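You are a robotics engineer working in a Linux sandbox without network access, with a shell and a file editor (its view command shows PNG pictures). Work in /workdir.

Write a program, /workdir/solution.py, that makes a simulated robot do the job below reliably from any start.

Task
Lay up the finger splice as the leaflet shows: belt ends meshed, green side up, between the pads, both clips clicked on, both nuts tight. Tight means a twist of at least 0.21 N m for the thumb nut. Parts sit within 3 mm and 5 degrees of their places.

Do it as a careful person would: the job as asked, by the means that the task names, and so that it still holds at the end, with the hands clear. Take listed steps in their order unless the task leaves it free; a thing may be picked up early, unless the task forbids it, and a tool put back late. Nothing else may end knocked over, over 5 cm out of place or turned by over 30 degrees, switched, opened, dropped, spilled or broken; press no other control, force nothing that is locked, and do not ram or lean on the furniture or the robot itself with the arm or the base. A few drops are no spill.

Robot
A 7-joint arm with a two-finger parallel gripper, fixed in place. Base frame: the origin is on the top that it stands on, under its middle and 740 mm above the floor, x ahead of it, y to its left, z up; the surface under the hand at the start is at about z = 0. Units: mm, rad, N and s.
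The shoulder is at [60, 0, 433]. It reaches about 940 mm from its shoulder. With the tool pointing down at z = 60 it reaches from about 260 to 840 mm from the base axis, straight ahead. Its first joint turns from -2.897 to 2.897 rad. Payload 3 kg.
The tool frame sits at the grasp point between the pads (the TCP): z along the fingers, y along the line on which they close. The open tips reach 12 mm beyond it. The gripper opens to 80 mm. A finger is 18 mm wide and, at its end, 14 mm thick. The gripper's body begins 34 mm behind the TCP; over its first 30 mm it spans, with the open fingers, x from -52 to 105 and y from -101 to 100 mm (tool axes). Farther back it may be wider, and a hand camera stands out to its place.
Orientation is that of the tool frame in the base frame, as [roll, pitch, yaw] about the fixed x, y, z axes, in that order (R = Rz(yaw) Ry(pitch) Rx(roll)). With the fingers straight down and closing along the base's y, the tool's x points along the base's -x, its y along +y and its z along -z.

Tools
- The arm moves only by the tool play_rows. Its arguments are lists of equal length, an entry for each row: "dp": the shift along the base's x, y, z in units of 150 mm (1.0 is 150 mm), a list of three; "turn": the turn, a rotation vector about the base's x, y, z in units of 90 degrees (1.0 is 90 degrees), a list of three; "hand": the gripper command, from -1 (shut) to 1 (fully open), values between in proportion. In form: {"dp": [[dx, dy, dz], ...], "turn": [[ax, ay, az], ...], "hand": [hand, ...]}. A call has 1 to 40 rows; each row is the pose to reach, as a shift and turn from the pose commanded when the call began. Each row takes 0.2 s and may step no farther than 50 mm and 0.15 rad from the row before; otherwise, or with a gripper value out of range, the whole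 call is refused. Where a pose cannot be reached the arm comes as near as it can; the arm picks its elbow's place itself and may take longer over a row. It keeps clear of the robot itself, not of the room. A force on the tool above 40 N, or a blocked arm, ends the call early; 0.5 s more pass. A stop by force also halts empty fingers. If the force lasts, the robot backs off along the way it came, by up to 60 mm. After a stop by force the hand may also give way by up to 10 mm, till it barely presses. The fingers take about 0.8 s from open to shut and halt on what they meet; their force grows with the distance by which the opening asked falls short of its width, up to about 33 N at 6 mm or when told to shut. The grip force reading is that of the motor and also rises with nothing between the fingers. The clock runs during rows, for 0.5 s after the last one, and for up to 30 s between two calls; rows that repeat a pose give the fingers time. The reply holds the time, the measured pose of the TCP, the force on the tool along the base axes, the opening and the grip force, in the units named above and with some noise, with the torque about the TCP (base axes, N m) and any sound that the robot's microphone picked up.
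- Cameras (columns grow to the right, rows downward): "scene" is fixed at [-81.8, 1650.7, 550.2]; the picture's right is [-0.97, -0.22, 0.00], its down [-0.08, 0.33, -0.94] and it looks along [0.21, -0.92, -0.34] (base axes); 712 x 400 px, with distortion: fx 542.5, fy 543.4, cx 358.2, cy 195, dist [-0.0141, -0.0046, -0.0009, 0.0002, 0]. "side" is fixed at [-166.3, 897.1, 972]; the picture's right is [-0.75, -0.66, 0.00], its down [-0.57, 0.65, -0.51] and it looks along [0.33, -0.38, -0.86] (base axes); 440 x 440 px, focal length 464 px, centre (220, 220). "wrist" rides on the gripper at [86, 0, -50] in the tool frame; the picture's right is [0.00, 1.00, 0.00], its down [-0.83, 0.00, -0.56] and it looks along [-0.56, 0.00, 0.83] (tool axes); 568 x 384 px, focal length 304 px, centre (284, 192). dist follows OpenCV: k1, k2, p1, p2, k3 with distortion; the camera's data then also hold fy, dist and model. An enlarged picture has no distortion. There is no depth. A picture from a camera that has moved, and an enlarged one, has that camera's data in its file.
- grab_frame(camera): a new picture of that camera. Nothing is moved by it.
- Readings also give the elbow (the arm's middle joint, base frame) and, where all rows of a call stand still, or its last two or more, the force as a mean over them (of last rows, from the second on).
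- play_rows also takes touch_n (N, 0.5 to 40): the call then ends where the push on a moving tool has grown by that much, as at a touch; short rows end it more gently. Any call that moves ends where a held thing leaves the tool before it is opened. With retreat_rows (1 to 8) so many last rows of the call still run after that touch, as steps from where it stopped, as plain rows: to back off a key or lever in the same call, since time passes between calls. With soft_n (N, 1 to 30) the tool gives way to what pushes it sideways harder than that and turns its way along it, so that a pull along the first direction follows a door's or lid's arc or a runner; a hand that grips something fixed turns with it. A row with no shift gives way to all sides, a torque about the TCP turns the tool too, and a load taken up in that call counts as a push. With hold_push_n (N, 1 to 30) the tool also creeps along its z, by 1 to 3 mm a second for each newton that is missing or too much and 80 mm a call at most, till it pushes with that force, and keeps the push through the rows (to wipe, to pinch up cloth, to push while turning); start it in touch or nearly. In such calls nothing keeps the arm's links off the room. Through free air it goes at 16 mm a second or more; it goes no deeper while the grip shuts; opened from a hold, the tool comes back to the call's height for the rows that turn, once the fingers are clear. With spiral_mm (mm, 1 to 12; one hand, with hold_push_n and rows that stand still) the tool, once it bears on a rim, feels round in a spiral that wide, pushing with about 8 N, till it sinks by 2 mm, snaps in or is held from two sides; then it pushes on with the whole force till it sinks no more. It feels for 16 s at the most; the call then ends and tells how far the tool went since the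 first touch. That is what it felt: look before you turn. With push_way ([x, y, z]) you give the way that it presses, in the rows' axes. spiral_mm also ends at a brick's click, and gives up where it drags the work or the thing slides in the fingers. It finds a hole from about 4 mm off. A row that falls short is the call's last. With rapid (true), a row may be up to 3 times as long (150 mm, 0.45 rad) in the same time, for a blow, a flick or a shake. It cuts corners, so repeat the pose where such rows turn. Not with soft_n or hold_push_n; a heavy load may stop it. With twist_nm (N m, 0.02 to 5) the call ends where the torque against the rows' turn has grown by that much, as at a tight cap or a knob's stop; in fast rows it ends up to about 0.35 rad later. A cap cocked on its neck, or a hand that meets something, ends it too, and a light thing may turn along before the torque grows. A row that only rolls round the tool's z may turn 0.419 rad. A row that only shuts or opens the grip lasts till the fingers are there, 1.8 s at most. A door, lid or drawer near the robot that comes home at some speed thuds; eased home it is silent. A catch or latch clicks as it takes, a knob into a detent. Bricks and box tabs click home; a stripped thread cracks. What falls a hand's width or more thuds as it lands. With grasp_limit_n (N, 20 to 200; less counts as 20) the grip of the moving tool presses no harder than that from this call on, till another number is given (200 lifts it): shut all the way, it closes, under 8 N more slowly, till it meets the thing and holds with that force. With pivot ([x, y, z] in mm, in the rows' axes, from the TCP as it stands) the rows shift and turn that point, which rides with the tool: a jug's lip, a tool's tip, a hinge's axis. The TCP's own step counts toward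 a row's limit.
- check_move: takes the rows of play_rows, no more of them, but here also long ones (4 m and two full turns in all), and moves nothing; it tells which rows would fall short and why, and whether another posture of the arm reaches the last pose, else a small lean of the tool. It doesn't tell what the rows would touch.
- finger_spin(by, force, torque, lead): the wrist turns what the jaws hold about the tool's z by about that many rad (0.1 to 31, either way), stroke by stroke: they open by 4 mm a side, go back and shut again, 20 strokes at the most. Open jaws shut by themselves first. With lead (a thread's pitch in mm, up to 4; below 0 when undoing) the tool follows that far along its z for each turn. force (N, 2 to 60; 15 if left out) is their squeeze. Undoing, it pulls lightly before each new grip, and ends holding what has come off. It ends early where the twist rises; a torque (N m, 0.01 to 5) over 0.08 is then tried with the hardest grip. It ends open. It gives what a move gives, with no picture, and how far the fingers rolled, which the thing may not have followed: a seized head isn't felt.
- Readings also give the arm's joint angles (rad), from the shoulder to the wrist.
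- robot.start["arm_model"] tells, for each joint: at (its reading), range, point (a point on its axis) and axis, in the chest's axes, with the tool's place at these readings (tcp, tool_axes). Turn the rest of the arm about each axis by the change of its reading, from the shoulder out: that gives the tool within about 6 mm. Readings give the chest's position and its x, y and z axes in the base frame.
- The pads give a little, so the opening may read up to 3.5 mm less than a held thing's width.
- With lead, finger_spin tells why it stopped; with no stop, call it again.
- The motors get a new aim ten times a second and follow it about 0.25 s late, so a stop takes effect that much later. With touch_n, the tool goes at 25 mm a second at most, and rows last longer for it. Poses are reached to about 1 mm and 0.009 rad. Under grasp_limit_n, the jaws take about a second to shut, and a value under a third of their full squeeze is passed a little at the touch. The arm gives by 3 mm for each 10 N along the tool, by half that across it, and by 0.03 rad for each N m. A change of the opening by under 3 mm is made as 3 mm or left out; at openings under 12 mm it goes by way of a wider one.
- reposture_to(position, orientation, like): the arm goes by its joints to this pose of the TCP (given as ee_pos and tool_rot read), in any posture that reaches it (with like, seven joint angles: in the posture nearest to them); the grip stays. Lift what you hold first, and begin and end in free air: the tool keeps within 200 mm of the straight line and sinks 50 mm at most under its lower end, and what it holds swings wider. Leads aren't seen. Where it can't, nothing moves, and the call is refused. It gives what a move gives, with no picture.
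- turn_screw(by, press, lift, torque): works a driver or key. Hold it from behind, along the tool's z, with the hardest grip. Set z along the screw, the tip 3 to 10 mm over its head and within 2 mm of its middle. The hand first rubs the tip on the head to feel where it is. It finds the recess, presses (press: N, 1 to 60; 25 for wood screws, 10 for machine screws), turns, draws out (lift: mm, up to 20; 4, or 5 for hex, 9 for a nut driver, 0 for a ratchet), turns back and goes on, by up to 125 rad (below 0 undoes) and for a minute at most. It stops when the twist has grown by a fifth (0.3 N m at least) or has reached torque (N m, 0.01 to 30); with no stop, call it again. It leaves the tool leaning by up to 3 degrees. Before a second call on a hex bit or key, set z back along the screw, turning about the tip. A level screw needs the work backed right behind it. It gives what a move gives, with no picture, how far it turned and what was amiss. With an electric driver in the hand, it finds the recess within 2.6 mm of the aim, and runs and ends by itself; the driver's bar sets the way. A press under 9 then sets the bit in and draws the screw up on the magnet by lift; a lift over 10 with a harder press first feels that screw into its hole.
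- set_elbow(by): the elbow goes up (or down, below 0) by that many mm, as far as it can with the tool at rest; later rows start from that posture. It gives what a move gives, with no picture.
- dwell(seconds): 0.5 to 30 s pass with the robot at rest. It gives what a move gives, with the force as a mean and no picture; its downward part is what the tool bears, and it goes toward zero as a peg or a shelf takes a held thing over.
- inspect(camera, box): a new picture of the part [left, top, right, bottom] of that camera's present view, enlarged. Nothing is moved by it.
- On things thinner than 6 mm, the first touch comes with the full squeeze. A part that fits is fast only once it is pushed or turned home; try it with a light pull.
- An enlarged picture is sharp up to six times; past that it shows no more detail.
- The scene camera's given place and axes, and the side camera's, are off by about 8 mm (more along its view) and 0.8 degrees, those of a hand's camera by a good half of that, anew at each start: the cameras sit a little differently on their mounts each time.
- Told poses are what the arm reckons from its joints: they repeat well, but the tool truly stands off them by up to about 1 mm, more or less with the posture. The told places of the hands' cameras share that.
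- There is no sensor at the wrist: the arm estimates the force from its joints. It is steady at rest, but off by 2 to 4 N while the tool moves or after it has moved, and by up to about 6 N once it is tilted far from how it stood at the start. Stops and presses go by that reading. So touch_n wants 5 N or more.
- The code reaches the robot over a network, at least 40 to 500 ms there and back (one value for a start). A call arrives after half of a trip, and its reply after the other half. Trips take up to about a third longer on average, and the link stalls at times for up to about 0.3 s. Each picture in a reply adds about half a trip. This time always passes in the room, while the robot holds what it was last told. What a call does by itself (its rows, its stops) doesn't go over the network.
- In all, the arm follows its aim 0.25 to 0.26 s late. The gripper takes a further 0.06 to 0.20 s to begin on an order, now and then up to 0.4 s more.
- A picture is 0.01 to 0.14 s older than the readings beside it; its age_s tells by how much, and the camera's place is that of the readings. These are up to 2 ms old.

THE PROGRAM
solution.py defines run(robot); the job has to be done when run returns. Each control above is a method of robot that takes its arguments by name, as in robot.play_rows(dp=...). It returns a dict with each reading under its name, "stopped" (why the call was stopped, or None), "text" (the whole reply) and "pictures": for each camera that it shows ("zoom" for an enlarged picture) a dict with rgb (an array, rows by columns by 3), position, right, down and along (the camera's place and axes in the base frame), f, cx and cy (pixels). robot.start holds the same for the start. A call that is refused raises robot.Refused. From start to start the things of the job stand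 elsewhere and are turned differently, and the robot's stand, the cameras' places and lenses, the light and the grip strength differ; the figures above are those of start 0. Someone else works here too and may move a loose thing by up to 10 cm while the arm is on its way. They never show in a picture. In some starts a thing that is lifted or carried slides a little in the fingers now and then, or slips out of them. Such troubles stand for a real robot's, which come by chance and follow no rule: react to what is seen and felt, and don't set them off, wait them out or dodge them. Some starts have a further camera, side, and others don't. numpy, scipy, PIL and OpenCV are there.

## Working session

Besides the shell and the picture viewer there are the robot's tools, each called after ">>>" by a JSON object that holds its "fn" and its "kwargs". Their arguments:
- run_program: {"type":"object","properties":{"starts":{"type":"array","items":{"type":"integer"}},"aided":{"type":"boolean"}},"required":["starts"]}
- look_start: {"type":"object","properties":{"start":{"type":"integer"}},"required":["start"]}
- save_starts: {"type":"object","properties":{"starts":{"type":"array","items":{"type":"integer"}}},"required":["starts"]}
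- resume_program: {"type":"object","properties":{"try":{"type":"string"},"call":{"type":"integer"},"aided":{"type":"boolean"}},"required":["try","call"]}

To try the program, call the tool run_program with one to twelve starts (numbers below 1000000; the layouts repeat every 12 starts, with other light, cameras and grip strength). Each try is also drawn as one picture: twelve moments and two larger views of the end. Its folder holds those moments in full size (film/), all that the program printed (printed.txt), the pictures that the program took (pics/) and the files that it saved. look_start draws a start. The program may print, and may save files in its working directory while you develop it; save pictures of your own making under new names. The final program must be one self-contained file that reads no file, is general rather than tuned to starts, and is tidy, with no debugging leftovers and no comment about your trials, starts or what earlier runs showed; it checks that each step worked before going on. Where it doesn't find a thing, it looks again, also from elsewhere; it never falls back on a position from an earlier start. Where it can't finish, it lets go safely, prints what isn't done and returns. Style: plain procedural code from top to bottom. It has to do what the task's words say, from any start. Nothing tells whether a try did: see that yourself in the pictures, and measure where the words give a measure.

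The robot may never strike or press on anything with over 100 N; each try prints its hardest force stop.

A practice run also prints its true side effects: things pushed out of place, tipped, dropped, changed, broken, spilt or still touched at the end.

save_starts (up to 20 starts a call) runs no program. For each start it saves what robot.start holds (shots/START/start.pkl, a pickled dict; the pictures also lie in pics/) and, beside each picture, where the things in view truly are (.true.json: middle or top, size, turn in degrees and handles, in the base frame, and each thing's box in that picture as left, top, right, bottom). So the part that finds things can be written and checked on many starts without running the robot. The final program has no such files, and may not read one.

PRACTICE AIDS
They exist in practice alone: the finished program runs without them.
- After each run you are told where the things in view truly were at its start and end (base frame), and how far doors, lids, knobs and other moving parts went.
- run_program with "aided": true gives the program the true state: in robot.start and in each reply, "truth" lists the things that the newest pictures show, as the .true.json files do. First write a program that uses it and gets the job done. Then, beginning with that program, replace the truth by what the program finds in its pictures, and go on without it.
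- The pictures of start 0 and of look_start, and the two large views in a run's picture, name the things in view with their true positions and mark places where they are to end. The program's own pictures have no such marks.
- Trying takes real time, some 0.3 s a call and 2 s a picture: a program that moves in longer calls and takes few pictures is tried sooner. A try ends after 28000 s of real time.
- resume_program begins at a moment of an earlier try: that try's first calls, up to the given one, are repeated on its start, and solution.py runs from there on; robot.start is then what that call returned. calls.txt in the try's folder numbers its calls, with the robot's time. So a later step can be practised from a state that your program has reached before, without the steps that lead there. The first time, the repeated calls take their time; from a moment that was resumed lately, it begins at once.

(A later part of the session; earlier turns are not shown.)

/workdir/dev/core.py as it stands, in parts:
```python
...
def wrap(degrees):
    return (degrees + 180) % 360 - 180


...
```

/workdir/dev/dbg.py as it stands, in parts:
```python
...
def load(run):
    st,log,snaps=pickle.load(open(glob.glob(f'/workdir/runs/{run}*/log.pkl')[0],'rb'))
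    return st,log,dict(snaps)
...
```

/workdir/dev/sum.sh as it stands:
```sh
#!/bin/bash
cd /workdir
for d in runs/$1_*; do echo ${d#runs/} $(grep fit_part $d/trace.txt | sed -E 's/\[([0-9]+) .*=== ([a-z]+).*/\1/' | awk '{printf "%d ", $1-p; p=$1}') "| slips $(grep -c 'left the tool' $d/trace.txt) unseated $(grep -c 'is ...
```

>>> {"fn": "run_program", "kwargs": {"starts": [112,113,114,115,116,117,118,119,120,121,122,123]}}

```text
start 112: the program ran to its end; ended at 814 s after 296 calls; force stops 0; side effects: none; picture: runs/040_start112/film.png
truly, at the start (base frame, mm): fingered belt end middle [585.0, 331.0, 17.0], turned -146.0 degrees; silicone pad middle [256.0, -143.0, 5.0], turned -110.0 degrees; fingered belt end middle [626.0, 269.0, 17.0], turned -146.0 degrees; silicone pad middle [137.0, -175.0, 5.0], turned -143.0 degrees; pressure plate middle [445.0, -78.0, 6.0], turned -75.0 degrees; hold-down clip middle [623.0, 47.0, 9.0], turned -34.0 degrees; thumb nut middle [334.0, -225.0, 9.0], turned -170.0 degrees; hold-down clip middle [820.0, 270.0, 9.0], turned 16.0 degrees; thumb nut middle [186.0, -212.0, 9.0], turned 158.0 degrees; belt rest middle [613.0, 305.0, 7.0], turned -146.0 degrees
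truly, at the end (base frame, mm): fingered belt end middle [364.0, 38.0, 28.0], turned 45.0 degrees; fingered belt end middle [457.0, 132.0, 28.0], turned -135.0 degrees; silicone pad middle [410.0, 85.0, 36.0], turned -134.0 degrees; pressure plate middle [410.0, 85.0, 47.0], turned 45.0 degrees; hold-down clip middle [496.0, 171.0, 46.0], turned 45.0 degrees; thumb nut middle [444.0, 51.0, 62.0], turned -150.0 degrees; hold-down clip middle [324.0, -1.0, 46.0], turned 45.0 degrees; thumb nut middle [376.0, 119.0, 62.0], turned -152.0 degrees; belt rest middle [613.0, 305.0, 7.0], turned -146.0 degrees; leaflet middle [745.0, -93.0, 133.0], turned -138.0 degrees
The splice is laid up.

start 113: the program ran to its end; ended at 999 s after 337 calls; force stops 0; side effects: none; picture: runs/040_start113/film.png
truly, at the start (base frame, mm): fingered belt end middle [608.0, 409.0, 17.0], turned -108.0 degrees; silicone pad middle [193.0, 31.0, 5.0], turned -14.0 degrees; fingered belt end middle [679.0, 386.0, 17.0], turned -108.0 degrees; silicone pad middle [225.0, -55.0, 5.0], turned -113.0 degrees; pressure plate middle [540.0, -26.0, 6.0], turned 155.0 degrees; hold-down clip middle [775.0, 190.0, 9.0], turned 50.0 degrees; thumb nut middle [311.0, -67.0, 9.0], turned -105.0 degrees; hold-down clip middle [818.0, 344.0, 9.0], turned -46.0 degrees; thumb nut middle [243.0, -138.0, 9.0], turned -168.0 degrees; leaflet middle [757.0, -61.0, 133.0], turned -134.0 degrees
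truly, at the end (base frame, mm): fingered belt end middle [528.0, 202.0, 28.0], turned -135.0 degrees; silicone pad middle [481.0, 156.0, 21.0], turned 45.0 degrees; fingered belt end middle [434.0, 109.0, 28.0], turned 45.0 degrees; silicone pad middle [481.0, 155.0, 36.0], turned -135.0 degrees; pressure plate middle [481.0, 156.0, 47.0], turned -135.0 degrees; hold-down clip middle [567.0, 242.0, 46.0], turned 45.0 degrees; thumb nut middle [515.0, 122.0, 62.0], turned -86.0 degrees; hold-down clip middle [395.0, 69.0, 46.0], turned 45.0 degrees; thumb nut middle [447.0, 189.0, 62.0], turned -118.0 degrees; belt rest middle [646.0, 406.0, 7.0], turned -108.0 degrees; leaflet middle [757.0, -61.0, 133.0], turned -134.0 degrees
The splice is laid up.

start 114: the program ran to its end; ended at 884 s after 298 calls; force stops 0; side effects: none; picture: runs/040_start114/film.png
truly, at the start (base frame, mm): fingered belt end middle [598.0, 355.0, 17.0], turned -154.0 degrees; silicone pad middle [191.0, 23.0, 5.0], turned -119.0 degrees; fingered belt end middle [630.0, 288.0, 17.0], turned -154.0 degrees; silicone pad middle [143.0, -133.0, 5.0], turned 68.0 degrees; pressure plate middle [464.0, -50.0, 6.0], turned 30.0 degrees; hold-down clip middle [576.0, 98.0, 14.0], turned -158.0 degrees; thumb nut middle [244.0, -213.0, 9.0], turned -133.0 degrees; hold-down clip middle [680.0, 125.0, 9.0], turned 108.0 degrees; thumb nut middle [98.0, -221.0, 9.0], turned 137.0 degrees; belt rest middle [622.0, 325.0, 7.0], turned -154.0 degrees
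truly, at the end (base frame, mm): fingered belt end middle [363.0, 38.0, 28.0], turned 45.0 degrees; silicone pad middle [411.0, 85.0, 21.0], turned 45.0 degrees; fingered belt end middle [457.0, 132.0, 28.0], turned -135.0 degrees; silicone pad middle [410.0, 85.0, 36.0], turned -135.0 degrees; pressure plate middle [411.0, 85.0, 47.0], turned 45.0 degrees; hold-down clip middle [496.0, 171.0, 46.0], turned -135.0 degrees; thumb nut middle [444.0, 51.0, 62.0], turned -113.0 degrees; hold-down clip middle [324.0, -1.0, 46.0], turned 45.0 degrees; thumb nut middle [376.0, 119.0, 62.0], turned 101.0 degrees; belt rest middle [622.0, 324.0, 7.0], turned -154.0 degrees; leaflet middle [612.0, -234.0, 133.0], turned -135.0 degrees
The splice is laid up.

start 115: the program ran to its end; ended at 1034 s after 337 calls; force stops 0; side effects: none; picture: runs/040_start115/film.png
truly, at the start (base frame, mm): fingered belt end middle [131.0, 784.0, 17.0], turned -109.0 degrees; silicone pad middle [78.0, 310.0, 5.0], turned -125.0 degrees; fingered belt end middle [201.0, 760.0, 17.0], turned -109.0 degrees; silicone pad middle [192.0, 77.0, 5.0], turned -101.0 degrees; pressure plate middle [372.0, 381.0, 6.0], turned -131.0 degrees; hold-down clip middle [369.0, 687.0, 14.0], turned -95.0 degrees; thumb nut middle [290.0, 155.0, 9.0], turned -4.0 degrees; hold-down clip middle [432.0, 738.0, 9.0], turned -81.0 degrees; thumb nut middle [414.0, 132.0, 9.0], turned -124.0 degrees; belt rest middle [169.0, 781.0, 7.0], turned -109.0 degrees
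truly, at the end (base frame, mm): fingered belt end middle [230.0, 385.0, 28.0], turned 90.0 degrees; silicone pad middle [230.0, 450.0, 21.0], turned -90.0 degrees; fingered belt end middle [230.0, 516.0, 28.0], turned -90.0 degrees; silicone pad middle [230.0, 450.0, 36.0], turned -90.0 degrees; pressure plate middle [230.0, 451.0, 47.0], turned -90.0 degrees; hold-down clip middle [230.0, 572.0, 46.0], turned -90.0 degrees; thumb nut middle [278.0, 450.0, 62.0], turned 28.0 degrees; hold-down clip middle [230.0, 328.0, 46.0], turned 90.0 degrees; thumb nut middle [182.0, 450.0, 62.0], turned -13.0 degrees; leaflet middle [567.0, 419.0, 133.0], turned -87.0 degrees; belt rest middle [169.0, 781.0, 7.0], turned -109.0 degrees
The splice is laid up.

start 116: the program ran to its end; ended at 882 s after 304 calls; force stops 0; side effects: none; picture: runs/040_start116/film.png
truly, at the start (base frame, mm): fingered belt end middle [590.0, 573.0, 17.0], turned -111.0 degrees; silicone pad middle [268.0, 228.0, 5.0], turned -96.0 degrees; fingered belt end middle [659.0, 547.0, 17.0], turned -111.0 degrees; silicone pad middle [186.0, 142.0, 5.0], turned -155.0 degrees; pressure plate middle [508.0, 109.0, 6.0], turned -106.0 degrees; hold-down clip middle [633.0, 301.0, 14.0], turned -136.0 degrees; thumb nut middle [375.0, -5.0, 9.0], turned -123.0 degrees; hold-down clip middle [715.0, 413.0, 9.0], turned -94.0 degrees; thumb nut middle [281.0, 13.0, 9.0], turned -167.0 degrees; belt rest middle [628.0, 568.0, 7.0], turned -111.0 degrees; leaflet middle [785.0, 97.0, 133.0], turned -133.0 degrees
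truly, at the end (base frame, mm): fingered belt end middle [528.0, 344.0, 28.0], turned -135.0 degrees; silicone pad middle [481.0, 297.0, 21.0], turned 45.0 degrees; fingered belt end middle [435.0, 250.0, 28.0], turned 45.0 degrees; silicone pad middle [481.0, 297.0, 36.0], turned -135.0 degrees; pressure plate middle [481.0, 298.0, 47.0], turned -135.0 degrees; hold-down clip middle [567.0, 383.0, 46.0], turned -135.0 degrees; thumb nut middle [515.0, 263.0, 62.0], turned -100.0 degrees; hold-down clip middle [395.0, 211.0, 46.0], turned 45.0 degrees; thumb nut middle [447.0, 331.0, 62.0], turned 5.0 degrees; belt rest middle [629.0, 568.0, 7.0], turned -111.0 degrees; leaflet middle [785.0, 97.0, 133.0], turned -133.0 degrees
The splice is laid up.

start 117: the program ran to its end; ended at 824 s after 302 calls; force stops 0; side effects: none; picture: runs/040_start117/film.png
truly, at the start (base frame, mm): fingered belt end middle [757.0, -105.0, 17.0], turned -146.0 degrees; silicone pad middle [230.0, -246.0, 5.0], turned -151.0 degrees; fingered belt end middle [799.0, -166.0, 17.0], turned -146.0 degrees; silicone pad middle [144.0, -150.0, 5.0], turned -54.0 degrees; pressure plate middle [374.0, -372.0, 6.0], turned -110.0 degrees; hold-down clip middle [687.0, -305.0, 14.0], turned -158.0 degrees; thumb nut middle [152.0, -337.0, 9.0], turned -151.0 degrees; hold-down clip middle [714.0, -389.0, 9.0], turned 61.0 degrees; thumb nut middle [119.0, -271.0, 9.0], turned -162.0 degrees; leaflet middle [428.0, -561.0, 133.0], turned 175.0 degrees
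truly, at the end (base frame, mm): fingered belt end middle [517.0, -230.0, 28.0], turned 180.0 degrees; silicone pad middle [450.0, -230.0, 21.0], turned 0.0 degrees; fingered belt end middle [384.0, -230.0, 28.0], turned 0.0 degrees; silicone pad middle [450.0, -230.0, 36.0], turned 0.0 degrees; pressure plate middle [451.0, -230.0, 47.0], turned 0.0 degrees; hold-down clip middle [572.0, -230.0, 46.0], turned -180.0 degrees; thumb nut middle [450.0, -278.0, 62.0], turned -131.0 degrees; hold-down clip middle [328.0, -230.0, 46.0], turned 0.0 degrees; thumb nut middle [450.0, -182.0, 62.0], turned -146.0 degrees; leaflet middle [428.0, -561.0, 133.0], turned 175.0 degrees; belt rest middle [786.0, -131.0, 7.0], turned -145.0 degrees
The splice is laid up.

start 118: the program ran to its end; ended at 974 s after 340 calls; force stops 0; side effects: none; picture: runs/040_start118/film.png
truly, at the start (base frame, mm): fingered belt end middle [591.0, 470.0, 17.0], turned -124.0 degrees; silicone pad middle [319.0, 153.0, 5.0], turned -168.0 degrees; fingered belt end middle [652.0, 429.0, 17.0], turned -124.0 degrees; silicone pad middle [211.0, 109.0, 5.0], turned -139.0 degrees; pressure plate middle [521.0, -31.0, 6.0], turned 115.0 degrees; hold-down clip middle [766.0, 171.0, 9.0], turned -77.0 degrees; thumb nut middle [354.0, -172.0, 9.0], turned -146.0 degrees; hold-down clip middle [840.0, 309.0, 9.0], turned 50.0 degrees; thumb nut middle [239.0, -109.0, 9.0], turned -149.0 degrees; belt rest middle [626.0, 457.0, 7.0], turned -124.0 degrees
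truly, at the end (base frame, mm): fingered belt end middle [435.0, 109.0, 28.0], turned 45.0 degrees; silicone pad middle [481.0, 156.0, 21.0], turned -135.0 degrees; fingered belt end middle [528.0, 202.0, 28.0], turned -135.0 degrees; silicone pad middle [481.0, 156.0, 36.0], turned 45.0 degrees; pressure plate middle [481.0, 155.0, 47.0], turned -135.0 degrees; hold-down clip middle [567.0, 242.0, 46.0], turned 45.0 degrees; thumb nut middle [515.0, 122.0, 62.0], turned -120.0 degrees; hold-down clip middle [395.0, 69.0, 46.0], turned 45.0 degrees; thumb nut middle [447.0, 190.0, 62.0], turned -126.0 degrees; leaflet middle [747.0, -69.0, 133.0], turned -132.0 degrees; belt rest middle [626.0, 457.0, 7.0], turned -124.0 degrees
The splice is laid up.

start 119: the program ran to its end; ended at 969 s after 325 calls; force stops 0; side effects: none; picture: runs/040_start119/film.png
truly, at the start (base frame, mm): fingered belt end middle [758.0, -187.0, 17.0], turned 177.0 degrees; silicone pad middle [219.0, -228.0, 5.0], turned 107.0 degrees; fingered belt end middle [754.0, -261.0, 17.0], turned 177.0 degrees; silicone pad middle [64.0, -331.0, 5.0], turned 171.0 degrees; pressure plate middle [271.0, -24.0, 6.0], turned -109.0 degrees; hold-down clip middle [674.0, -435.0, 14.0], turned 167.0 degrees; thumb nut middle [233.0, -297.0, 9.0], turned 177.0 degrees; hold-down clip middle [767.0, -414.0, 9.0], turned 30.0 degrees; thumb nut middle [5.0, -230.0, 9.0], turned -7.0 degrees
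truly, at the end (base frame, mm): fingered belt end middle [384.0, -230.0, 28.0], turned 0.0 degrees; silicone pad middle [450.0, -230.0, 21.0], turned -180.0 degrees; fingered belt end middle [517.0, -230.0, 28.0], turned -180.0 degrees; silicone pad middle [450.0, -230.0, 36.0], turned 0.0 degrees; pressure plate middle [451.0, -229.0, 47.0], turned 0.0 degrees; hold-down clip middle [572.0, -230.0, 46.0], turned 0.0 degrees; thumb nut middle [450.0, -278.0, 62.0], turned 157.0 degrees; hold-down clip middle [328.0, -230.0, 46.0], turned 0.0 degrees; thumb nut middle [450.0, -182.0, 62.0], turned 53.0 degrees; leaflet middle [378.0, -494.0, 133.0], turned -170.0 degrees; belt rest middle [765.0, -224.0, 7.0], turned 177.0 degrees
The splice is laid up.

start 120: the program ran to its end; ended at 868 s after 253 calls; force stops 0; side effects: none; picture: runs/040_start120/film.png
truly, at the start (base frame, mm): fingered belt end middle [119.0, 717.0, 17.0], turned -51.0 degrees; silicone pad middle [131.0, 269.0, 5.0], turned -39.0 degrees; fingered belt end middle [176.0, 763.0, 17.0], turned -51.0 degrees; silicone pad middle [242.0, 49.0, 5.0], turned 158.0 degrees; pressure plate middle [376.0, -34.0, 6.0], turned 65.0 degrees; hold-down clip middle [363.0, 694.0, 14.0], turned -77.0 degrees; thumb nut middle [379.0, 233.0, 9.0], turned -58.0 degrees; hold-down clip middle [348.0, 619.0, 14.0], turned -118.0 degrees; thumb nut middle [274.0, 154.0, 9.0], turned -57.0 degrees; leaflet middle [567.0, 428.0, 133.0], turned -101.0 degrees
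truly, at the end (base frame, mm): fingered belt end middle [230.0, 516.0, 28.0], turned -90.0 degrees; silicone pad middle [230.0, 450.0, 21.0], turned -90.0 degrees; fingered belt end middle [230.0, 385.0, 28.0], turned 90.0 degrees; silicone pad middle [229.0, 450.0, 36.0], turned -90.0 degrees; pressure plate middle [230.0, 450.0, 47.0], turned -90.0 degrees; hold-down clip middle [230.0, 328.0, 46.0], turned -90.0 degrees; thumb nut middle [278.0, 450.0, 62.0], turned 41.0 degrees; hold-down clip middle [230.0, 572.0, 46.0], turned -90.0 degrees; thumb nut middle [182.0, 450.0, 62.0], turned -43.0 degrees; leaflet middle [567.0, 428.0, 133.0], turned -101.0 degrees; belt rest middle [142.0, 747.0, 7.0], turned -51.0 degrees
The splice is laid up.

start 121: the program ran to its end; ended at 880 s after 300 calls; force stops 0; side effects: none; picture: runs/040_start121/film.png
truly, at the start (base frame, mm): fingered belt end middle [616.0, 545.0, 17.0], turned -102.0 degrees; silicone pad middle [287.0, 198.0, 5.0], turned -92.0 degrees; fingered belt end middle [688.0, 529.0, 17.0], turned -102.0 degrees; silicone pad middle [319.0, 9.0, 5.0], turned -107.0 degrees; pressure plate middle [568.0, 98.0, 6.0], turned 14.0 degrees; hold-down clip middle [726.0, 391.0, 9.0], turned 33.0 degrees; thumb nut middle [459.0, -42.0, 9.0], turned -121.0 degrees; hold-down clip middle [726.0, 276.0, 9.0], turned -24.0 degrees; thumb nut middle [415.0, -88.0, 9.0], turned -151.0 degrees
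truly, at the end (base frame, mm): fingered belt end middle [528.0, 273.0, 28.0], turned -135.0 degrees; silicone pad middle [481.0, 226.0, 21.0], turned 45.0 degrees; fingered belt end middle [434.0, 180.0, 28.0], turned 45.0 degrees; silicone pad middle [481.0, 226.0, 36.0], turned 45.0 degrees; pressure plate middle [481.0, 227.0, 47.0], turned 45.0 degrees; hold-down clip middle [395.0, 140.0, 46.0], turned 45.0 degrees; thumb nut middle [515.0, 192.0, 62.0], turned -59.0 degrees; hold-down clip middle [567.0, 312.0, 46.0], turned 45.0 degrees; thumb nut middle [447.0, 260.0, 62.0], turned -108.0 degrees; leaflet middle [739.0, -7.0, 133.0], turned -136.0 degrees; belt rest middle [654.0, 546.0, 7.0], turned -102.0 degrees
The splice is laid up.

start 122: the program ran to its end; ended at 946 s after 326 calls; force stops 0; side effects: none; picture: runs/040_start122/film.png
truly, at the start (base frame, mm): fingered belt end middle [559.0, 470.0, 17.0], turned -121.0 degrees; silicone pad middle [239.0, 20.0, 5.0], turned -132.0 degrees; fingered belt end middle [622.0, 432.0, 17.0], turned -121.0 degrees; silicone pad middle [277.0, -66.0, 5.0], turned -153.0 degrees; pressure plate middle [258.0, -286.0, 6.0], turned -25.0 degrees; hold-down clip middle [709.0, 267.0, 9.0], turned -134.0 degrees; thumb nut middle [320.0, -137.0, 9.0], turned 162.0 degrees; hold-down clip middle [834.0, 274.0, 14.0], turned -135.0 degrees; thumb nut middle [229.0, -123.0, 9.0], turned -108.0 degrees
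truly, at the end (base frame, mm): fingered belt end middle [434.0, 109.0, 28.0], turned 45.0 degrees; silicone pad middle [481.0, 156.0, 21.0], turned 45.0 degrees; fingered belt end middle [528.0, 202.0, 28.0], turned -135.0 degrees; silicone pad middle [481.0, 156.0, 36.0], turned 45.0 degrees; pressure plate middle [481.0, 156.0, 47.0], turned -135.0 degrees; hold-down clip middle [567.0, 242.0, 46.0], turned 45.0 degrees; thumb nut middle [515.0, 122.0, 62.0], turned -171.0 degrees; hold-down clip middle [395.0, 69.0, 46.0], turned 45.0 degrees; thumb nut middle [447.0, 189.0, 62.0], turned -60.0 degrees; leaflet middle [641.0, -87.0, 133.0], turned -146.0 degrees; belt rest middle [595.0, 459.0, 7.0], turned -120.0 degrees
The splice is laid up.

start 123: the program ran to its end; ended at 1111 s after 371 calls; force stops 0; side effects: none; picture: runs/040_start123/film.png
truly, at the start (base frame, mm): fingered belt end middle [681.0, 431.0, 17.0], turned -141.0 degrees; silicone pad middle [244.0, 128.0, 5.0], turned -162.0 degrees; fingered belt end middle [727.0, 373.0, 17.0], turned -141.0 degrees; silicone pad middle [187.0, -52.0, 5.0], turned -128.0 degrees; pressure plate middle [435.0, -66.0, 6.0], turned 161.0 degrees; hold-down clip middle [681.0, 221.0, 9.0], turned 45.0 degrees; thumb nut middle [353.0, -21.0, 9.0], turned -142.0 degrees; hold-down clip middle [807.0, 302.0, 9.0], turned -80.0 degrees; thumb nut middle [308.0, -50.0, 9.0], turned -165.0 degrees; leaflet middle [668.0, -120.0, 133.0], turned -140.0 degrees
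truly, at the end (base frame, mm): fingered belt end middle [434.0, 109.0, 28.0], turned 45.0 degrees; silicone pad middle [481.0, 156.0, 21.0], turned 45.0 degrees; fingered belt end middle [528.0, 202.0, 28.0], turned -135.0 degrees; silicone pad middle [480.0, 155.0, 36.0], turned 45.0 degrees; pressure plate middle [481.0, 156.0, 47.0], turned -135.0 degrees; hold-down clip middle [567.0, 242.0, 46.0], turned 45.0 degrees; thumb nut middle [515.0, 122.0, 62.0], turned -154.0 degrees; hold-down clip middle [395.0, 69.0, 46.0], turned 45.0 degrees; thumb nut middle [447.0, 189.0, 62.0], turned -111.0 degrees; leaflet middle [668.0, -120.0, 133.0], turned -140.0 degrees; belt rest middle [711.0, 408.0, 7.0], turned -141.0 degrees
The splice is laid up.
```

```bash
cd /workdir; dev/sum.sh 040; grep -c "resists_twist True" runs/040_*/trace.txt | tr '\n' ' '; echo; grep -h "press_clip" runs/040_*/trace.txt | awk '{print $4}' | sort | uniq -c; sed -n '/STEP 0/,/STEP 1/p' runs/040_start112/trace.txt | cut -c1-160 | tail -6
```

```text
040_start112 42 17 18 47 52 18 17 35 49 | slips 0 unseated 0 nograsp 0 lost 0 failed 0 force 0 refused 0 gripF 0 holdF 0
040_start113 60 17 18 50 65 17 17 35 57 | slips 0 unseated 0 nograsp 0 lost 0 failed 0 force 0 refused 0 gripF 1 holdF 0
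040_start114 56 17 18 21 30 36 17 38 64 | slips 0 unseated 0 nograsp 0 lost 0 failed 0 force 0 refused 0 gripF 1 holdF 0
040_start115 48 23 30 19 70 36 17 54 39 | slips 0 unseated 1 nograsp 0 lost 0 failed 0 force 0 refused 0 gripF 1 holdF 0
040_start116 44 19 39 32 35 31 17 35 51 | slips 1 unseated 0 nograsp 0 lost 0 failed 0 force 0 refused 0 gripF 1 holdF 1
040_start117 44 17 16 19 31 31 17 91 35 | slips 2 unseated 0 nograsp 0 lost 0 failed 0 force 0 refused 0 gripF 0 holdF 0
040_start118 42 19 30 49 51 31 17 35 65 | slips 0 unseated 0 nograsp 0 lost 0 failed 0 force 0 refused 0 gripF 0 holdF 0
040_start119 42 17 42 21 74 18 19 38 53 | slips 1 unseated 1 nograsp 0 lost 0 failed 0 force 0 refused 0 gripF 1 holdF 0
040_start120 45 17 18 20 18 32 19 48 35 | slips 0 unseated 0 nograsp 0 lost 0 failed 0 force 0 refused 0 gripF 0 holdF 0
040_start121 44 19 18 46 45 18 17 36 56 | slips 0 unseated 0 nograsp 0 lost 0 failed 0 force 0 refused 0 gripF 0 holdF 0
040_start122 43 19 18 46 78 18 20 35 48 | slips 3 unseated 0 nograsp 0 lost 0 failed 0 force 0 refused 0 gripF 0 holdF 0
040_start123 59 17 18 48 51 31 17 42 87 | slips 0 unseated 0 nograsp 0 lost 0 failed 0 force 0 refused 0 gripF 0 holdF 0
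runs/040_start112/trace.txt:4 runs/040_start113/trace.txt:4 runs/040_start114/trace.txt:4 runs/040_start115/trace.txt:5 runs/040_start116/trace.txt:4 runs/040_start117/trace.txt:4 runs/040_start118/trace.txt:5 runs/040_start119/trace.txt:4 runs/040_start120/trace.txt:4 runs/040_start121/trace.txt:5 runs/040_start122/trace.txt:4 runs/040_start123/trace.txt:7 
     24 True
[33 64s] check_hold True [-1.5  0.1 12.9][170.1   0.1  90. ] sup 1.00 
[37 71s] check_hold True [-1.5  0.1 12.8][170.    0.1  89.9] sup 0.96 
[38 75s] lower pad -0.0 [ 0.71  0.07 -0.01 -0.07 -0.09  0.18] 
[42 80s] is_seated True 
[42 80s] fit_part =========== pad done 
[42 80s] STEP 1 belt
```

View /workdir/runs/040_start112/film.png

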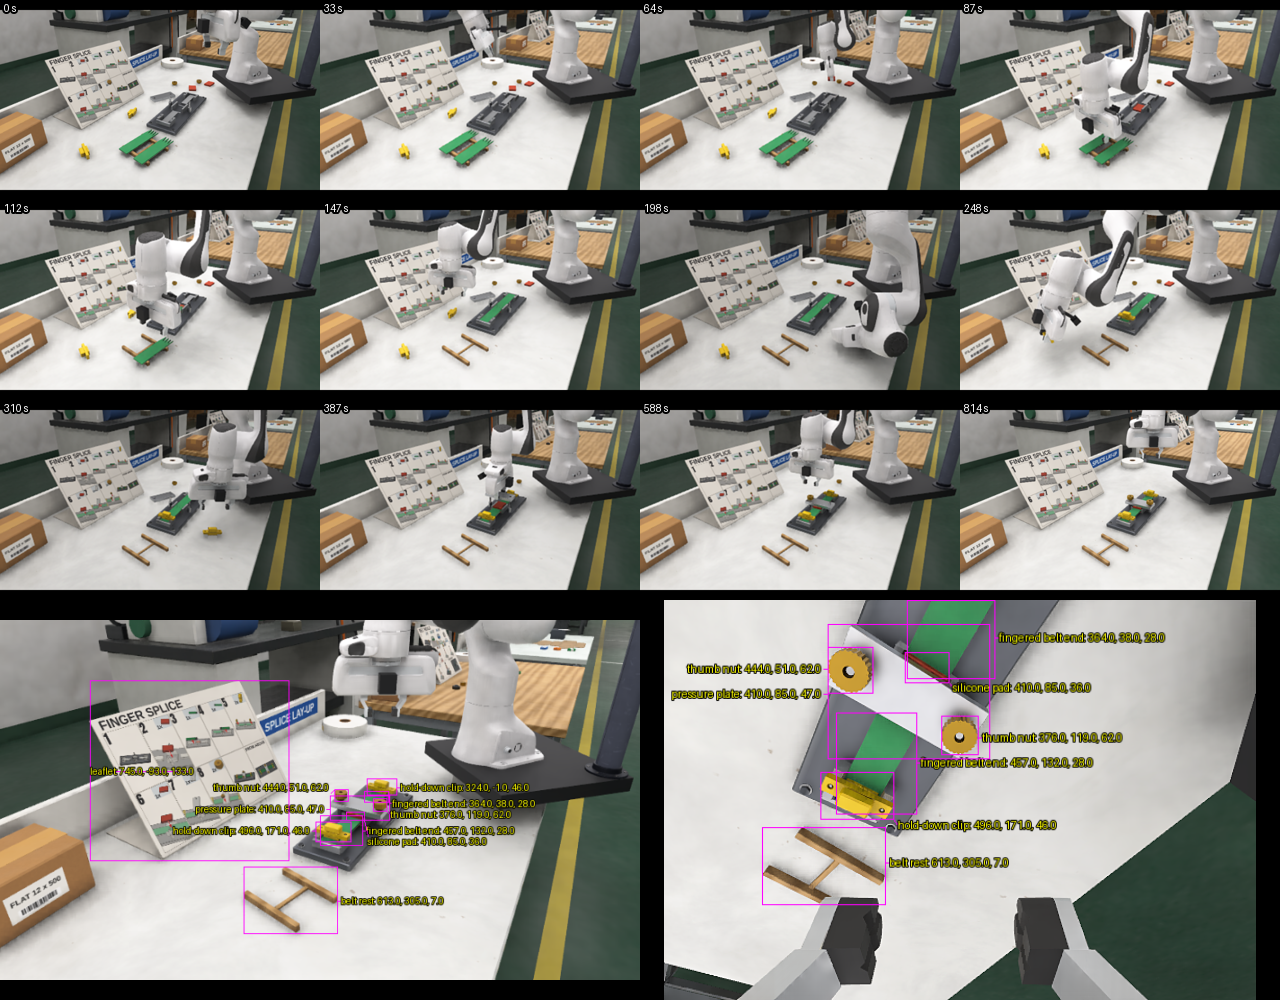

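```bash
cd /workdir; sed -n '/STEP 7/,$p' runs/040_start123/trace.txt | grep "finger_spin\|resists\|lower nut\|torque grew\|fit_part" | cut -c1-250; for s in 113 114 115 116 119; do echo == $s; grep -B3 -A3 "grip False" runs/040_start$s/trace.txt | cut -c1-170 | grep -v STEP; done
```

```text
[254 495s] lower nut 6.4 [ 1.19  1.47  6.43  0.07 -0.09  0.09] 
[255 558s]   ! finger_spin fingers rolled: 18.85 / strokes: 7 [0.2, 2.6, -0.7]
[259 632s]   ! finger_spin fingers rolled: 18.483 / strokes: 7 [-0.7, 2.4, 1.3]
[266 651s] resists_twist False 
[267 701s]   ! finger_spin fingers rolled: 4.992 / strokes: 6 [0.5, 3.2, 0.8]
[271 707s]   ! play_rows stopped in row 2: the torque grew by the amount asked; the commanded pose is now the measured one [1.9, 0.2, 1.5]
[274 713s] resists_twist True 
[276 716s]   ! play_rows stopped in row 2: the torque grew by the amount asked; the commanded pose is now the measured one [-1.5, 3.0, 5.2]
[279 723s] resists_twist True 
[283 728s] fit_part =========== nut done 
[310 773s] lower nut 7.3 [0.69 1.01 7.28 0.06 0.19 0.3 ] 
[311 838s]   ! finger_spin fingers rolled: 19.199 / strokes: 7 [0.0, 1.0, 1.3]
[315 920s]   ! finger_spin fingers rolled: 18.5 / strokes: 8 / stopped: the twist at the wrist rose to the torque asked for [-0.7, 2.1, 1.5]
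[319 931s]   ! play_rows stopped in row 3: the torque grew by the amount asked; the commanded pose is now the measured one [-0.4, 2.7, 1.6]
[322 937s] resists_twist True 
[327 949s] resists_twist False 
[328 982s]   ! finger_spin fingers rolled: 4.992 / strokes: 4 [-1.4, 2.5, 1.2]
[332 992s]   ! play_rows stopped in row 7: the torque grew by the amount asked; the commanded pose is now the measured one [0.1, 3.5, 0.1]
[335 998s] resists_twist True 
[340 1009s] resists_twist False 
[341 1030s]   ! finger_spin fingers rolled: 4.992 / strokes: 3 [-0.2, 0.5, 0.6]
[345 1039s]   ! play_rows stopped in row 2: the torque grew by the amount asked; the commanded pose is now the measured one [-2.0, 1.4, 1.2]
[348 1046s] resists_twist True 
[353 1056s] resists_twist False 
[354 1080s]   ! finger_spin fingers rolled: 4.992 / strokes: 3 [0.5, 1.3, 0.9]
[358 1089s]   ! play_rows stopped in row 2: the torque grew by the amount asked; the commanded pose is now the measured one [-0.7, -0.1, 0.1]
[361 1095s] resists_twist True 
[363 1098s]   ! play_rows stopped in row 2: the torque grew by the amount asked; the commanded pose is now the measured one [0.7, 1.7, -0.2]
[366 1104s] resists_twist True 
[370 1109s] fit_part =========== nut done 
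== 113
[146 318s] choose_grasp clip polar [821.12  24.15  16.97  10.81 -31.18  19.16] w 29 open 34 cost 13.7 final False 
[148 322s] look_again True [818.1 343.9   9.1][50.2 89.9  3.7] 
[153 333s] grip False opening 34.0 held  
[158 343s] find_near clip near [818.15 343.9    9.05] -> [875.  314.    9.8][-176.4   87.1  139.6] in jig [ 390.7 -167.2    9.8][-175.7   87.1   95.3] off [593.13  57.54]
[159 343s]   ! check_move would fall short: row 5 (row 5: joint 2, 7 at its end (1 is at the shoulder); short by 16.0 mm and 0.0 rad; no clear posture reaches the last po
[160 343s]   ! check_move would fall short: row 5 (row 5: joint 2, 7 at its end (1 is at the shoulder); short by 26.0 mm and 0.0 rad; no clear posture reaches the last po
== 114
[250 654s] tidy_arm done 
[251 654s] choose_grasp nut polar [397.94  44.63  16.65  -0.     0.   -15.03] w 29.5 open 52 cost 0.0 final True 
[253 658s] look_again True [343.6 279.3   9. ][ 0.   0.  29.6] 
[258 669s] grip False opening 52.5 held  
[262 674s] find_near nut near [343.64 279.26   9.  ] -> [280.8 242.7   9.3][   0.     0.  -118.2] in jig [ 20.1 202.9   9.4][  -0.1   -0.  -163.3] off [156.16  52.71] 
[263 674s] choose_grasp nut polar [328.1   47.69  16.81   0.    -0.    74.13] w 29.5 open 52 cost 0.2 final True 
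[265 682s] look_again True [280.7 242.5   9.4][  -0.    -0.  -118.2] 
== 115
[155 323s] tidy_arm done 
[156 323s] choose_grasp clip polar [469.7   91.66  28.84  -0.     0.   157.74] w 34 open 56 cost 0.0 final True 
[158 327s] look_again True [ 46.2 469.2  14.5][   0.     0.1 -110.3] 
[163 338s] grip False opening 56.3 held  
[168 349s] find_near clip near [ 46.18 469.21  14.48] -> [108.6 407.4  15.7][ 0.  -0.  68.5] in jig [-41.9 122.8  16.4][  0.3   0.2 -21.8] off [155.1   29.94] (3.1s)
[169 349s] choose_grasp clip polar [410.25  83.2   29.69  -0.    -0.01 -14.71] w 34 open 56 cost 0.0 final True 
[171 356s] look_again True [107.8 407.5  15.4][-0.  -0.  68.6] 
== 116
[103 201s] choose_grasp clip polar [647.65  27.68  28.52  -0.     0.05  16.15] w 34 open 48 cost 0.0 final True 
[106 210s] look_again True [633.5 300.8  14.7][ 0.   0.  43.8] 
[111 221s] grip False opening 47.7 held  
[115 226s] find_near clip near [633.54 300.75  14.67] -> [616.5 203.6  14.9][-0. -0. 38.] in jig [  30.1 -161.6   14.9][ 0.   0.  -6.9] off [188.79  30.6 ] (3.1s)
[116 226s] choose_grasp clip polar [592.57  20.1   28.94   0.    -0.    17.94] w 34 open 56 cost 0.0 final True 
[118 233s] look_again True [616.7 203.3  14. ][-0.  -0.  38.1] 
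== 119
[152 314s] find_near clip near [449.2 -78.9  74.4] -> [450.2 -74.4   8.7][ 24.6  90.  -95.7] in jig [  0.6 155.3   9.1][-107.6   89.9  131.9] off [245.04  57.82] (3.1s)
[153 314s] choose_grasp clip polar [397.26 -10.8   14.    -0.01  -0.   -19.54] w 29 open 51 cost 10.0 final False 
[155 321s] look_again True [450.2 -74.7   9.2][ 44.4  90.  -75.9] 
[160 332s] grip False opening 51.5 held  
[164 338s] find_near clip near [450.15 -74.74   9.23] -> [471.    8.7   9. ][167.8  90.   34. ] in jig [ 21.6 238.4   9.4][-97.4  89.9 128.6] off [314.47  57.56] (3.3s)
[165 338s] choose_grasp clip polar [400.36  -0.34  16.68  18.12 -17.23  46.45] w 34 open 56 cost 15.6 final False 
[167 347s] look_again True [471.2   8.5   9. ][-176.3   90.    49.7] 
```

```bash
cd /workdir; python3 - <<'P'
import sys; sys.path.insert(0,'/workdir/dev')
from dbg import *
L=load('040_start123')
for n in list(range(315,371)):
    name,kw,r=L[1][n-1]
    if name=='grab_frame': continue
    print(n,name,'twist' if 'twist_nm' in kw else '',f"t {r['time']:.0f}",np.round(r['ee_pos'],1),f"yaw {np.degrees(r['tool_rot'][2]):.1f}",'Tz',r['ft_torque'][2],'Fz',r['ft_force'][2],'w',r['grip_width'],'g',r['grasp_force'],str(r['stopped'])[:30])
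P
```

```text
315 finger_spin  t 920 [447.  188.7  68.9] yaw 89.1 Tz 0.02 Fz 1.5 w 46.4 g 0.1 the twist at the wrist rose to
316 play_rows  t 922 [446.9 188.7  68.9] yaw 89.1 Tz 0.02 Fz 1.6 w 46.4 g 0.0 None
317 play_rows  t 927 [447.6 189.3  69.9] yaw -104.9 Tz 0.19 Fz 0.6 w 46.4 g 0.1 None
318 play_rows  t 930 [447.1 189.6  69.8] yaw -105.0 Tz 0.05 Fz 2.0 w 29.5 g 30.4 None
319 play_rows twist t 931 [447.2 189.5  69.8] yaw -110.6 Tz -0.06 Fz 1.6 w 29.4 g 29.9 stopped in row 3: the torque g
320 play_rows  t 933 [447.5 188.9  69.6] yaw -143.5 Tz 0.32 Fz 0.4 w 29.5 g 30.2 None
321 play_rows  t 935 [447.3 189.3  69.7] yaw -144.1 Tz 0.13 Fz 0.9 w 44.5 g 0.0 None
322 play_rows  t 937 [447.1 190.   69.5] yaw -104.2 Tz 0.1 Fz 0.0 w 44.5 g 0.0 None
323 play_rows  t 939 [447.4 189.8  69.5] yaw -104.2 Tz 0.14 Fz 0.5 w 29.5 g 30.4 None
324 play_rows twist t 942 [447.9 189.6  69.5] yaw -128.0 Tz 0.16 Fz 0.2 w 29.3 g 29.7 None
325 play_rows  t 944 [447.7 189.2  69.5] yaw -144.0 Tz 0.35 Fz 0.5 w 29.5 g 29.3 None
326 play_rows  t 947 [447.7 189.2  69.5] yaw -144.0 Tz 0.03 Fz 0.4 w 44.5 g 0.1 None
327 play_rows  t 949 [447.1 189.5  69.3] yaw -104.7 Tz 0.04 Fz -0.1 w 44.5 g 0.0 None
328 finger_spin  t 982 [446.6 188.9  70.7] yaw 149.3 Tz 0.03 Fz 1.2 w 46.5 g 0.1 None
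329 play_rows  t 984 [446.6 188.9  70.7] yaw 149.3 Tz 0.03 Fz 1.2 w 46.5 g 0.1 None
330 play_rows  t 988 [447.8 188.9  69.2] yaw -104.7 Tz 0.09 Fz 0.7 w 46.5 g 0.0 None
331 play_rows  t 990 [446.9 188.9  69.1] yaw -104.6 Tz 0.24 Fz 1.0 w 29.5 g 29.6 None
332 play_rows twist t 992 [446.6 188.4  69.2] yaw -120.9 Tz -0.17 Fz 0.1 w 29.1 g 30.1 stopped in row 7: the torque g
333 play_rows  t 994 [446.5 188.5  69.1] yaw -145.4 Tz 0.25 Fz 1.2 w 29.5 g 29.9 None
334 play_rows  t 996 [446.4 188.5  69.1] yaw -145.4 Tz 0.13 Fz 1.0 w 45.4 g 0.0 None
335 play_rows  t 998 [447.  188.5  69.1] yaw -105.6 Tz 0.14 Fz -0.4 w 45.4 g 0.1 None
336 play_rows  t 1000 [446.7 188.5  69. ] yaw -105.5 Tz 0.2 Fz 0.7 w 29.5 g 30.1 None
337 play_rows twist t 1003 [446.8 188.7  69. ] yaw -129.3 Tz 0.3 Fz -0.3 w 29.3 g 29.8 None
338 play_rows  t 1005 [446.1 188.2  69. ] yaw -145.1 Tz 0.2 Fz -0.4 w 29.4 g 29.9 None
339 play_rows  t 1007 [446.1 188.2  68.9] yaw -145.2 Tz 0.03 Fz -0.3 w 45.4 g 0.0 None
340 play_rows  t 1009 [447.  188.4  69.7] yaw -105.1 Tz 0.09 Fz 0.9 w 45.4 g 0.1 None
341 finger_spin  t 1030 [447.7 189.3  72.3] yaw 148.6 Tz 0.1 Fz 0.6 w 46.5 g 0.0 None
342 play_rows  t 1032 [447.7 189.3  72.3] yaw 148.6 Tz 0.1 Fz 0.4 w 46.5 g 0.1 None
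343 play_rows  t 1036 [446.8 188.7  69.4] yaw -105.1 Tz 0.12 Fz 0.2 w 46.5 g 0.1 None
344 play_rows  t 1038 [446.8 188.6  69.3] yaw -105.0 Tz 0.25 Fz 0.3 w 29.5 g 29.9 None
345 play_rows twist t 1039 [446.7 188.4  69.3] yaw -106.1 Tz 0.07 Fz 1.2 w 29.6 g 30.2 stopped in row 2: the torque g
346 play_rows  t 1041 [446.9 188.6  69.1] yaw -142.9 Tz 0.18 Fz 0.6 w 29.3 g 29.8 None
347 play_rows  t 1043 [446.9 188.6  69.1] yaw -142.9 Tz 0.2 Fz 0.7 w 45.3 g 0.2 None
348 play_rows  t 1046 [446.8 189.6  68.8] yaw -103.3 Tz 0.19 Fz 0.2 w 45.3 g 0.1 None
349 play_rows  t 1048 [447.  188.2  69.1] yaw -103.2 Tz 0.2 Fz 0.5 w 29.5 g 30.1 None
350 play_rows twist t 1051 [447.2 188.9  68.8] yaw -127.2 Tz 0.32 Fz 1.8 w 29.1 g 30.2 None
351 play_rows  t 1052 [447.1 188.6  68.9] yaw -143.6 Tz 0.33 Fz 0.4 w 29.3 g 30.3 None
352 play_rows  t 1054 [447.  188.7  68.8] yaw -143.7 Tz 0.16 Fz -1.2 w 45.3 g 0.1 None
353 play_rows  t 1056 [446.9 189.1  69.3] yaw -103.9 Tz 0.15 Fz -0.2 w 45.3 g 0.0 None
354 finger_spin  t 1080 [448.1 187.8  70.4] yaw 150.4 Tz 0.23 Fz 0.9 w 45.6 g 0.2 None
355 play_rows  t 1081 [448.1 187.8  70.4] yaw 150.4 Tz 0.23 Fz 0.9 w 45.6 g 0.1 None
356 play_rows  t 1086 [447.6 188.4  69.4] yaw -104.8 Tz 0.15 Fz -0.4 w 45.6 g 0.2 None
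357 play_rows  t 1088 [446.8 188.4  68.9] yaw -104.8 Tz 0.09 Fz 2.3 w 29.5 g 29.5 None
358 play_rows twist t 1089 [446.8 188.6  68.9] yaw -105.4 Tz -0.05 Fz 0.1 w 29.5 g 30.0 stopped in row 2: the torque g
359 play_rows  t 1091 [447.  188.5  68.7] yaw -142.1 Tz 0.31 Fz 0.1 w 29.1 g 30.3 None
360 play_rows  t 1093 [447.  188.5  68.6] yaw -142.1 Tz 0.13 Fz 0.3 w 45.2 g 0.0 None
361 play_rows  t 1095 [447.1 188.7  68.7] yaw -102.8 Tz 0.06 Fz 0.9 w 45.2 g 0.1 None
362 play_rows  t 1097 [446.8 188.8  68.7] yaw -102.8 Tz -0.01 Fz 1.8 w 29.4 g 30.2 None
363 play_rows twist t 1098 [446.8 188.7  68.7] yaw -103.8 Tz -0.13 Fz -0.2 w 29.5 g 29.5 stopped in row 2: the torque g
364 play_rows  t 1100 [447.2 188.7  68.5] yaw -139.7 Tz 0.42 Fz 0.3 w 29.1 g 29.8 None
365 play_rows  t 1102 [447.2 188.9  68.4] yaw -140.2 Tz 0.16 Fz -0.7 w 45.2 g 0.0 None
366 play_rows  t 1104 [446.6 188.9  68.5] yaw -104.1 Tz 0.04 Fz 0.3 w 45.2 g 0.1 None
367 play_rows  t 1105 [446.6 188.9  68.5] yaw -104.1 Tz 0.04 Fz 0.4 w 41.2 g 0.0 None
368 play_rows  t 1108 [447.3 190.4 138.8] yaw -104.1 Tz 0.01 Fz -0.3 w 41.2 g 0.3 None
369 play_rows  t 1109 [445.2 172.1 158.2] yaw -104.1 Tz 0.14 Fz -1.5 w 41.2 g 0.1 None
```

```bash
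cd /workdir; cat > /tmp/v7.py <<'P'
import sys; sys.path.insert(0,'/workdir/dev')
from dbg import *
for d in sorted(glob.glob('/workdir/runs/040_*')+glob.glob('/workdir/runs/037_*')):
    L=load(d.split('/')[-1]); G=L[1]; rows=[]
    for n,(name,kw,r) in enumerate(G):
        if 'twist_nm' in kw:
            pre,turned,opened=G[n-1][2],G[n+1][2],G[n+2][2]
            rows.append((bool(r['stopped']),pre['ft_torque'][2],r['ft_torque'][2],turned['ft_torque'][2],opened['ft_torque'][2],turned['grasp_force'],np.degrees(abs(r['tool_rot'][2]-pre['tool_rot'][2])),
                 abs(wrap(np.degrees(turned['tool_rot'][2]-pre['tool_rot'][2])))))
    if not rows: continue
    a=np.array(rows,float); s=a[a[:,0]>0]
    print(d[-8:],''.join('TF'[not x] for x in a[:,0]),'grip',a[:,5].mean().round(1),'held-open',np.round(s[:,3]-s[:,4],2),'mean',(s[:,3]-s[:,4]).mean().round(2),'stop deg',np.round(s[:,6]),'noise',np.std(np.r_[a[:,1],a[:,4]]).round(2))
P
python3 /tmp/v7.py; python3 - <<'P'
import sys; sys.path.insert(0,'/workdir/dev')
from dbg import *
L=load('040_start123'); print(L[1][358][2]['text']); print([k for k in L[1][358][2]]); print(L[1][359][2]['text'])
P
```

```text
start101 TTTT grip 27.0 held-open [0.15 0.06 0.12 0.14] mean 0.12 stop deg [1. 1. 6. 6.] noise 0.12
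start102 FFTFTTTFTT grip 30.0 held-open [0.25 0.26 0.23 0.06 0.2  0.18] mean 0.2 stop deg [ 2.  3.  3. 13.  1.  5.] noise 0.09
start104 TTTT grip 33.9 held-open [0.31 0.1  0.31 0.02] mean 0.18 stop deg [ 3.  2. 15.  2.] noise 0.09
start105 TTTT grip 32.2 held-open [0.15 0.24 0.3  0.17] mean 0.22 stop deg [358. 354.   1.   3.] noise 0.08
start106 TTTT grip 35.1 held-open [0.08 0.11 0.04 0.21] mean 0.11 stop deg [1. 1. 2. 3.] noise 0.09
start107 TTTT grip 26.2 held-open [ 0.24  0.11 -0.03  0.01] mean 0.08 stop deg [16.  8.  1.  5.] noise 0.06
start108 TTTT grip 43.2 held-open [0.2  0.22 0.11 0.23] mean 0.19 stop deg [1. 1. 1. 1.] noise 0.08
start109 TTTT grip 21.9 held-open [0.08 0.07 0.13 0.08] mean 0.09 stop deg [ 2.  1. 12. 10.] noise 0.06
start110 TTTT grip 43.8 held-open [0.07 0.28 0.14 0.  ] mean 0.12 stop deg [10.  2.  2.  1.] noise 0.04
start111 FTTTT grip 43.2 held-open [0.   0.34 0.27 0.24] mean 0.21 stop deg [1. 2. 0. 1.] noise 0.12
7_start7 TTTT grip 29.0 held-open [0.11 0.2  0.19 0.18] mean 0.17 stop deg [ 4.  4. 10.  1.] noise 0.08
start112 TTTT grip 37.9 held-open [0.29 0.29 0.28 0.15] mean 0.25 stop deg [3. 1. 1. 2.] noise 0.1
start113 TTFTT grip 40.1 held-open [0.19 0.3  0.16 0.12] mean 0.19 stop deg [1. 5. 2. 2.] noise 0.08
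start114 TTTT grip 22.8 held-open [ 0.03  0.14 -0.06  0.05] mean 0.04 stop deg [22.  1.  3.  1.] noise 0.08
start115 TFTTTT grip 40.9 held-open [0.3  0.3  0.04 0.06 0.16] mean 0.17 stop deg [ 1. 11.  1.  4.  1.] noise 0.1
start116 TTTT grip 30.0 held-open [0.22 0.02 0.11 0.21] mean 0.14 stop deg [2. 3. 2. 3.] noise 0.12
start117 TTTT grip 40.0 held-open [0.2  0.18 0.19 0.37] mean 0.24 stop deg [344.   1.   1.   1.] noise 0.1
start118 TTTFTT grip 28.2 held-open [0.16 0.15 0.08 0.06 0.11] mean 0.11 stop deg [13.  5.  8.  2.  1.] noise 0.1
start119 TTTT grip 42.7 held-open [0.17 0.16 0.17 0.24] mean 0.18 stop deg [1. 1. 1. 1.] noise 0.09
start120 FTTTT grip 23.2 held-open [0.   0.08 0.15 0.08] mean 0.08 stop deg [ 1.  1.  6. 10.] noise 0.07
start121 TTTFFTT grip 28.8 held-open [ 0.17  0.21  0.13  0.22 -0.05] mean 0.14 stop deg [ 9. 10.  8. 15.  1.] noise 0.08
start122 TTTT grip 37.1 held-open [-0.01  0.23  0.25  0.29] mean 0.19 stop deg [12.  1.  2. 13.] noise 0.05
start123 FTTTFTFTFTT grip 30.0 held-open [ 0.    0.07  0.19  0.12 -0.02  0.18  0.26] mean 0.11 stop deg [ 1.  1.  6. 16.  1.  1.  1.] noise 0.08
time: 1090.8
ee_pos: [447.0, 188.5, 68.7]
tool_rot: [-3.129, -0.023, -2.48]
ft_force: [0.9, 2.0, 0.1]
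ft_torque: [-0.32, -0.09, 0.31]
grip_width: 29.1
grasp_force: 30.3
joint angles: [0.429, 0.567, -0.003, 2.506, -0.178, 0.087, -0.058]
elbow: [278.0, 98.9, 655.1]
joints allow a turn about the tool's z of: [3.142, -4.363]
chest position: [0.1, 0.1, 433.2]
chest axes: [[1.0, 0.0001, 0.0], [-0.0001, 1.0, 0.0], [0.0, 0.0, 1.0]]
['stopped', 'text', 'time', 'ee_pos', 'tool_rot', 'ft_force', 'ft_torque', 'grip_width', 'grasp_force', 'joint angles', 'elbow', "joints allow a turn about the tool's z of", 'chest position', 'chest axes', 'pictures']
time: 1092.6
ee_pos: [447.0, 188.5, 68.6]
tool_rot: [-3.129, -0.023, -2.48]
ft_force: [0.0, 2.5, 0.3]
mean force: [0.04, 2.52, 0.26]
ft_torque: [-0.21, -0.06, 0.13]
grip_width: 45.2
grasp_force: 0.0
joint angles: [0.428, 0.567, -0.002, 2.506, -0.178, 0.087, -0.058]
elbow: [278.0, 98.9, 655.1]
joints allow a turn about the tool's z of: [3.142, -4.363]
chest position: [0.1, 0.1, 433.2]
chest axes: [[1.0, 0.0, 0.0], [0.0, 1.0, 0.0], [0.0, 0.0, 1.0]]
```

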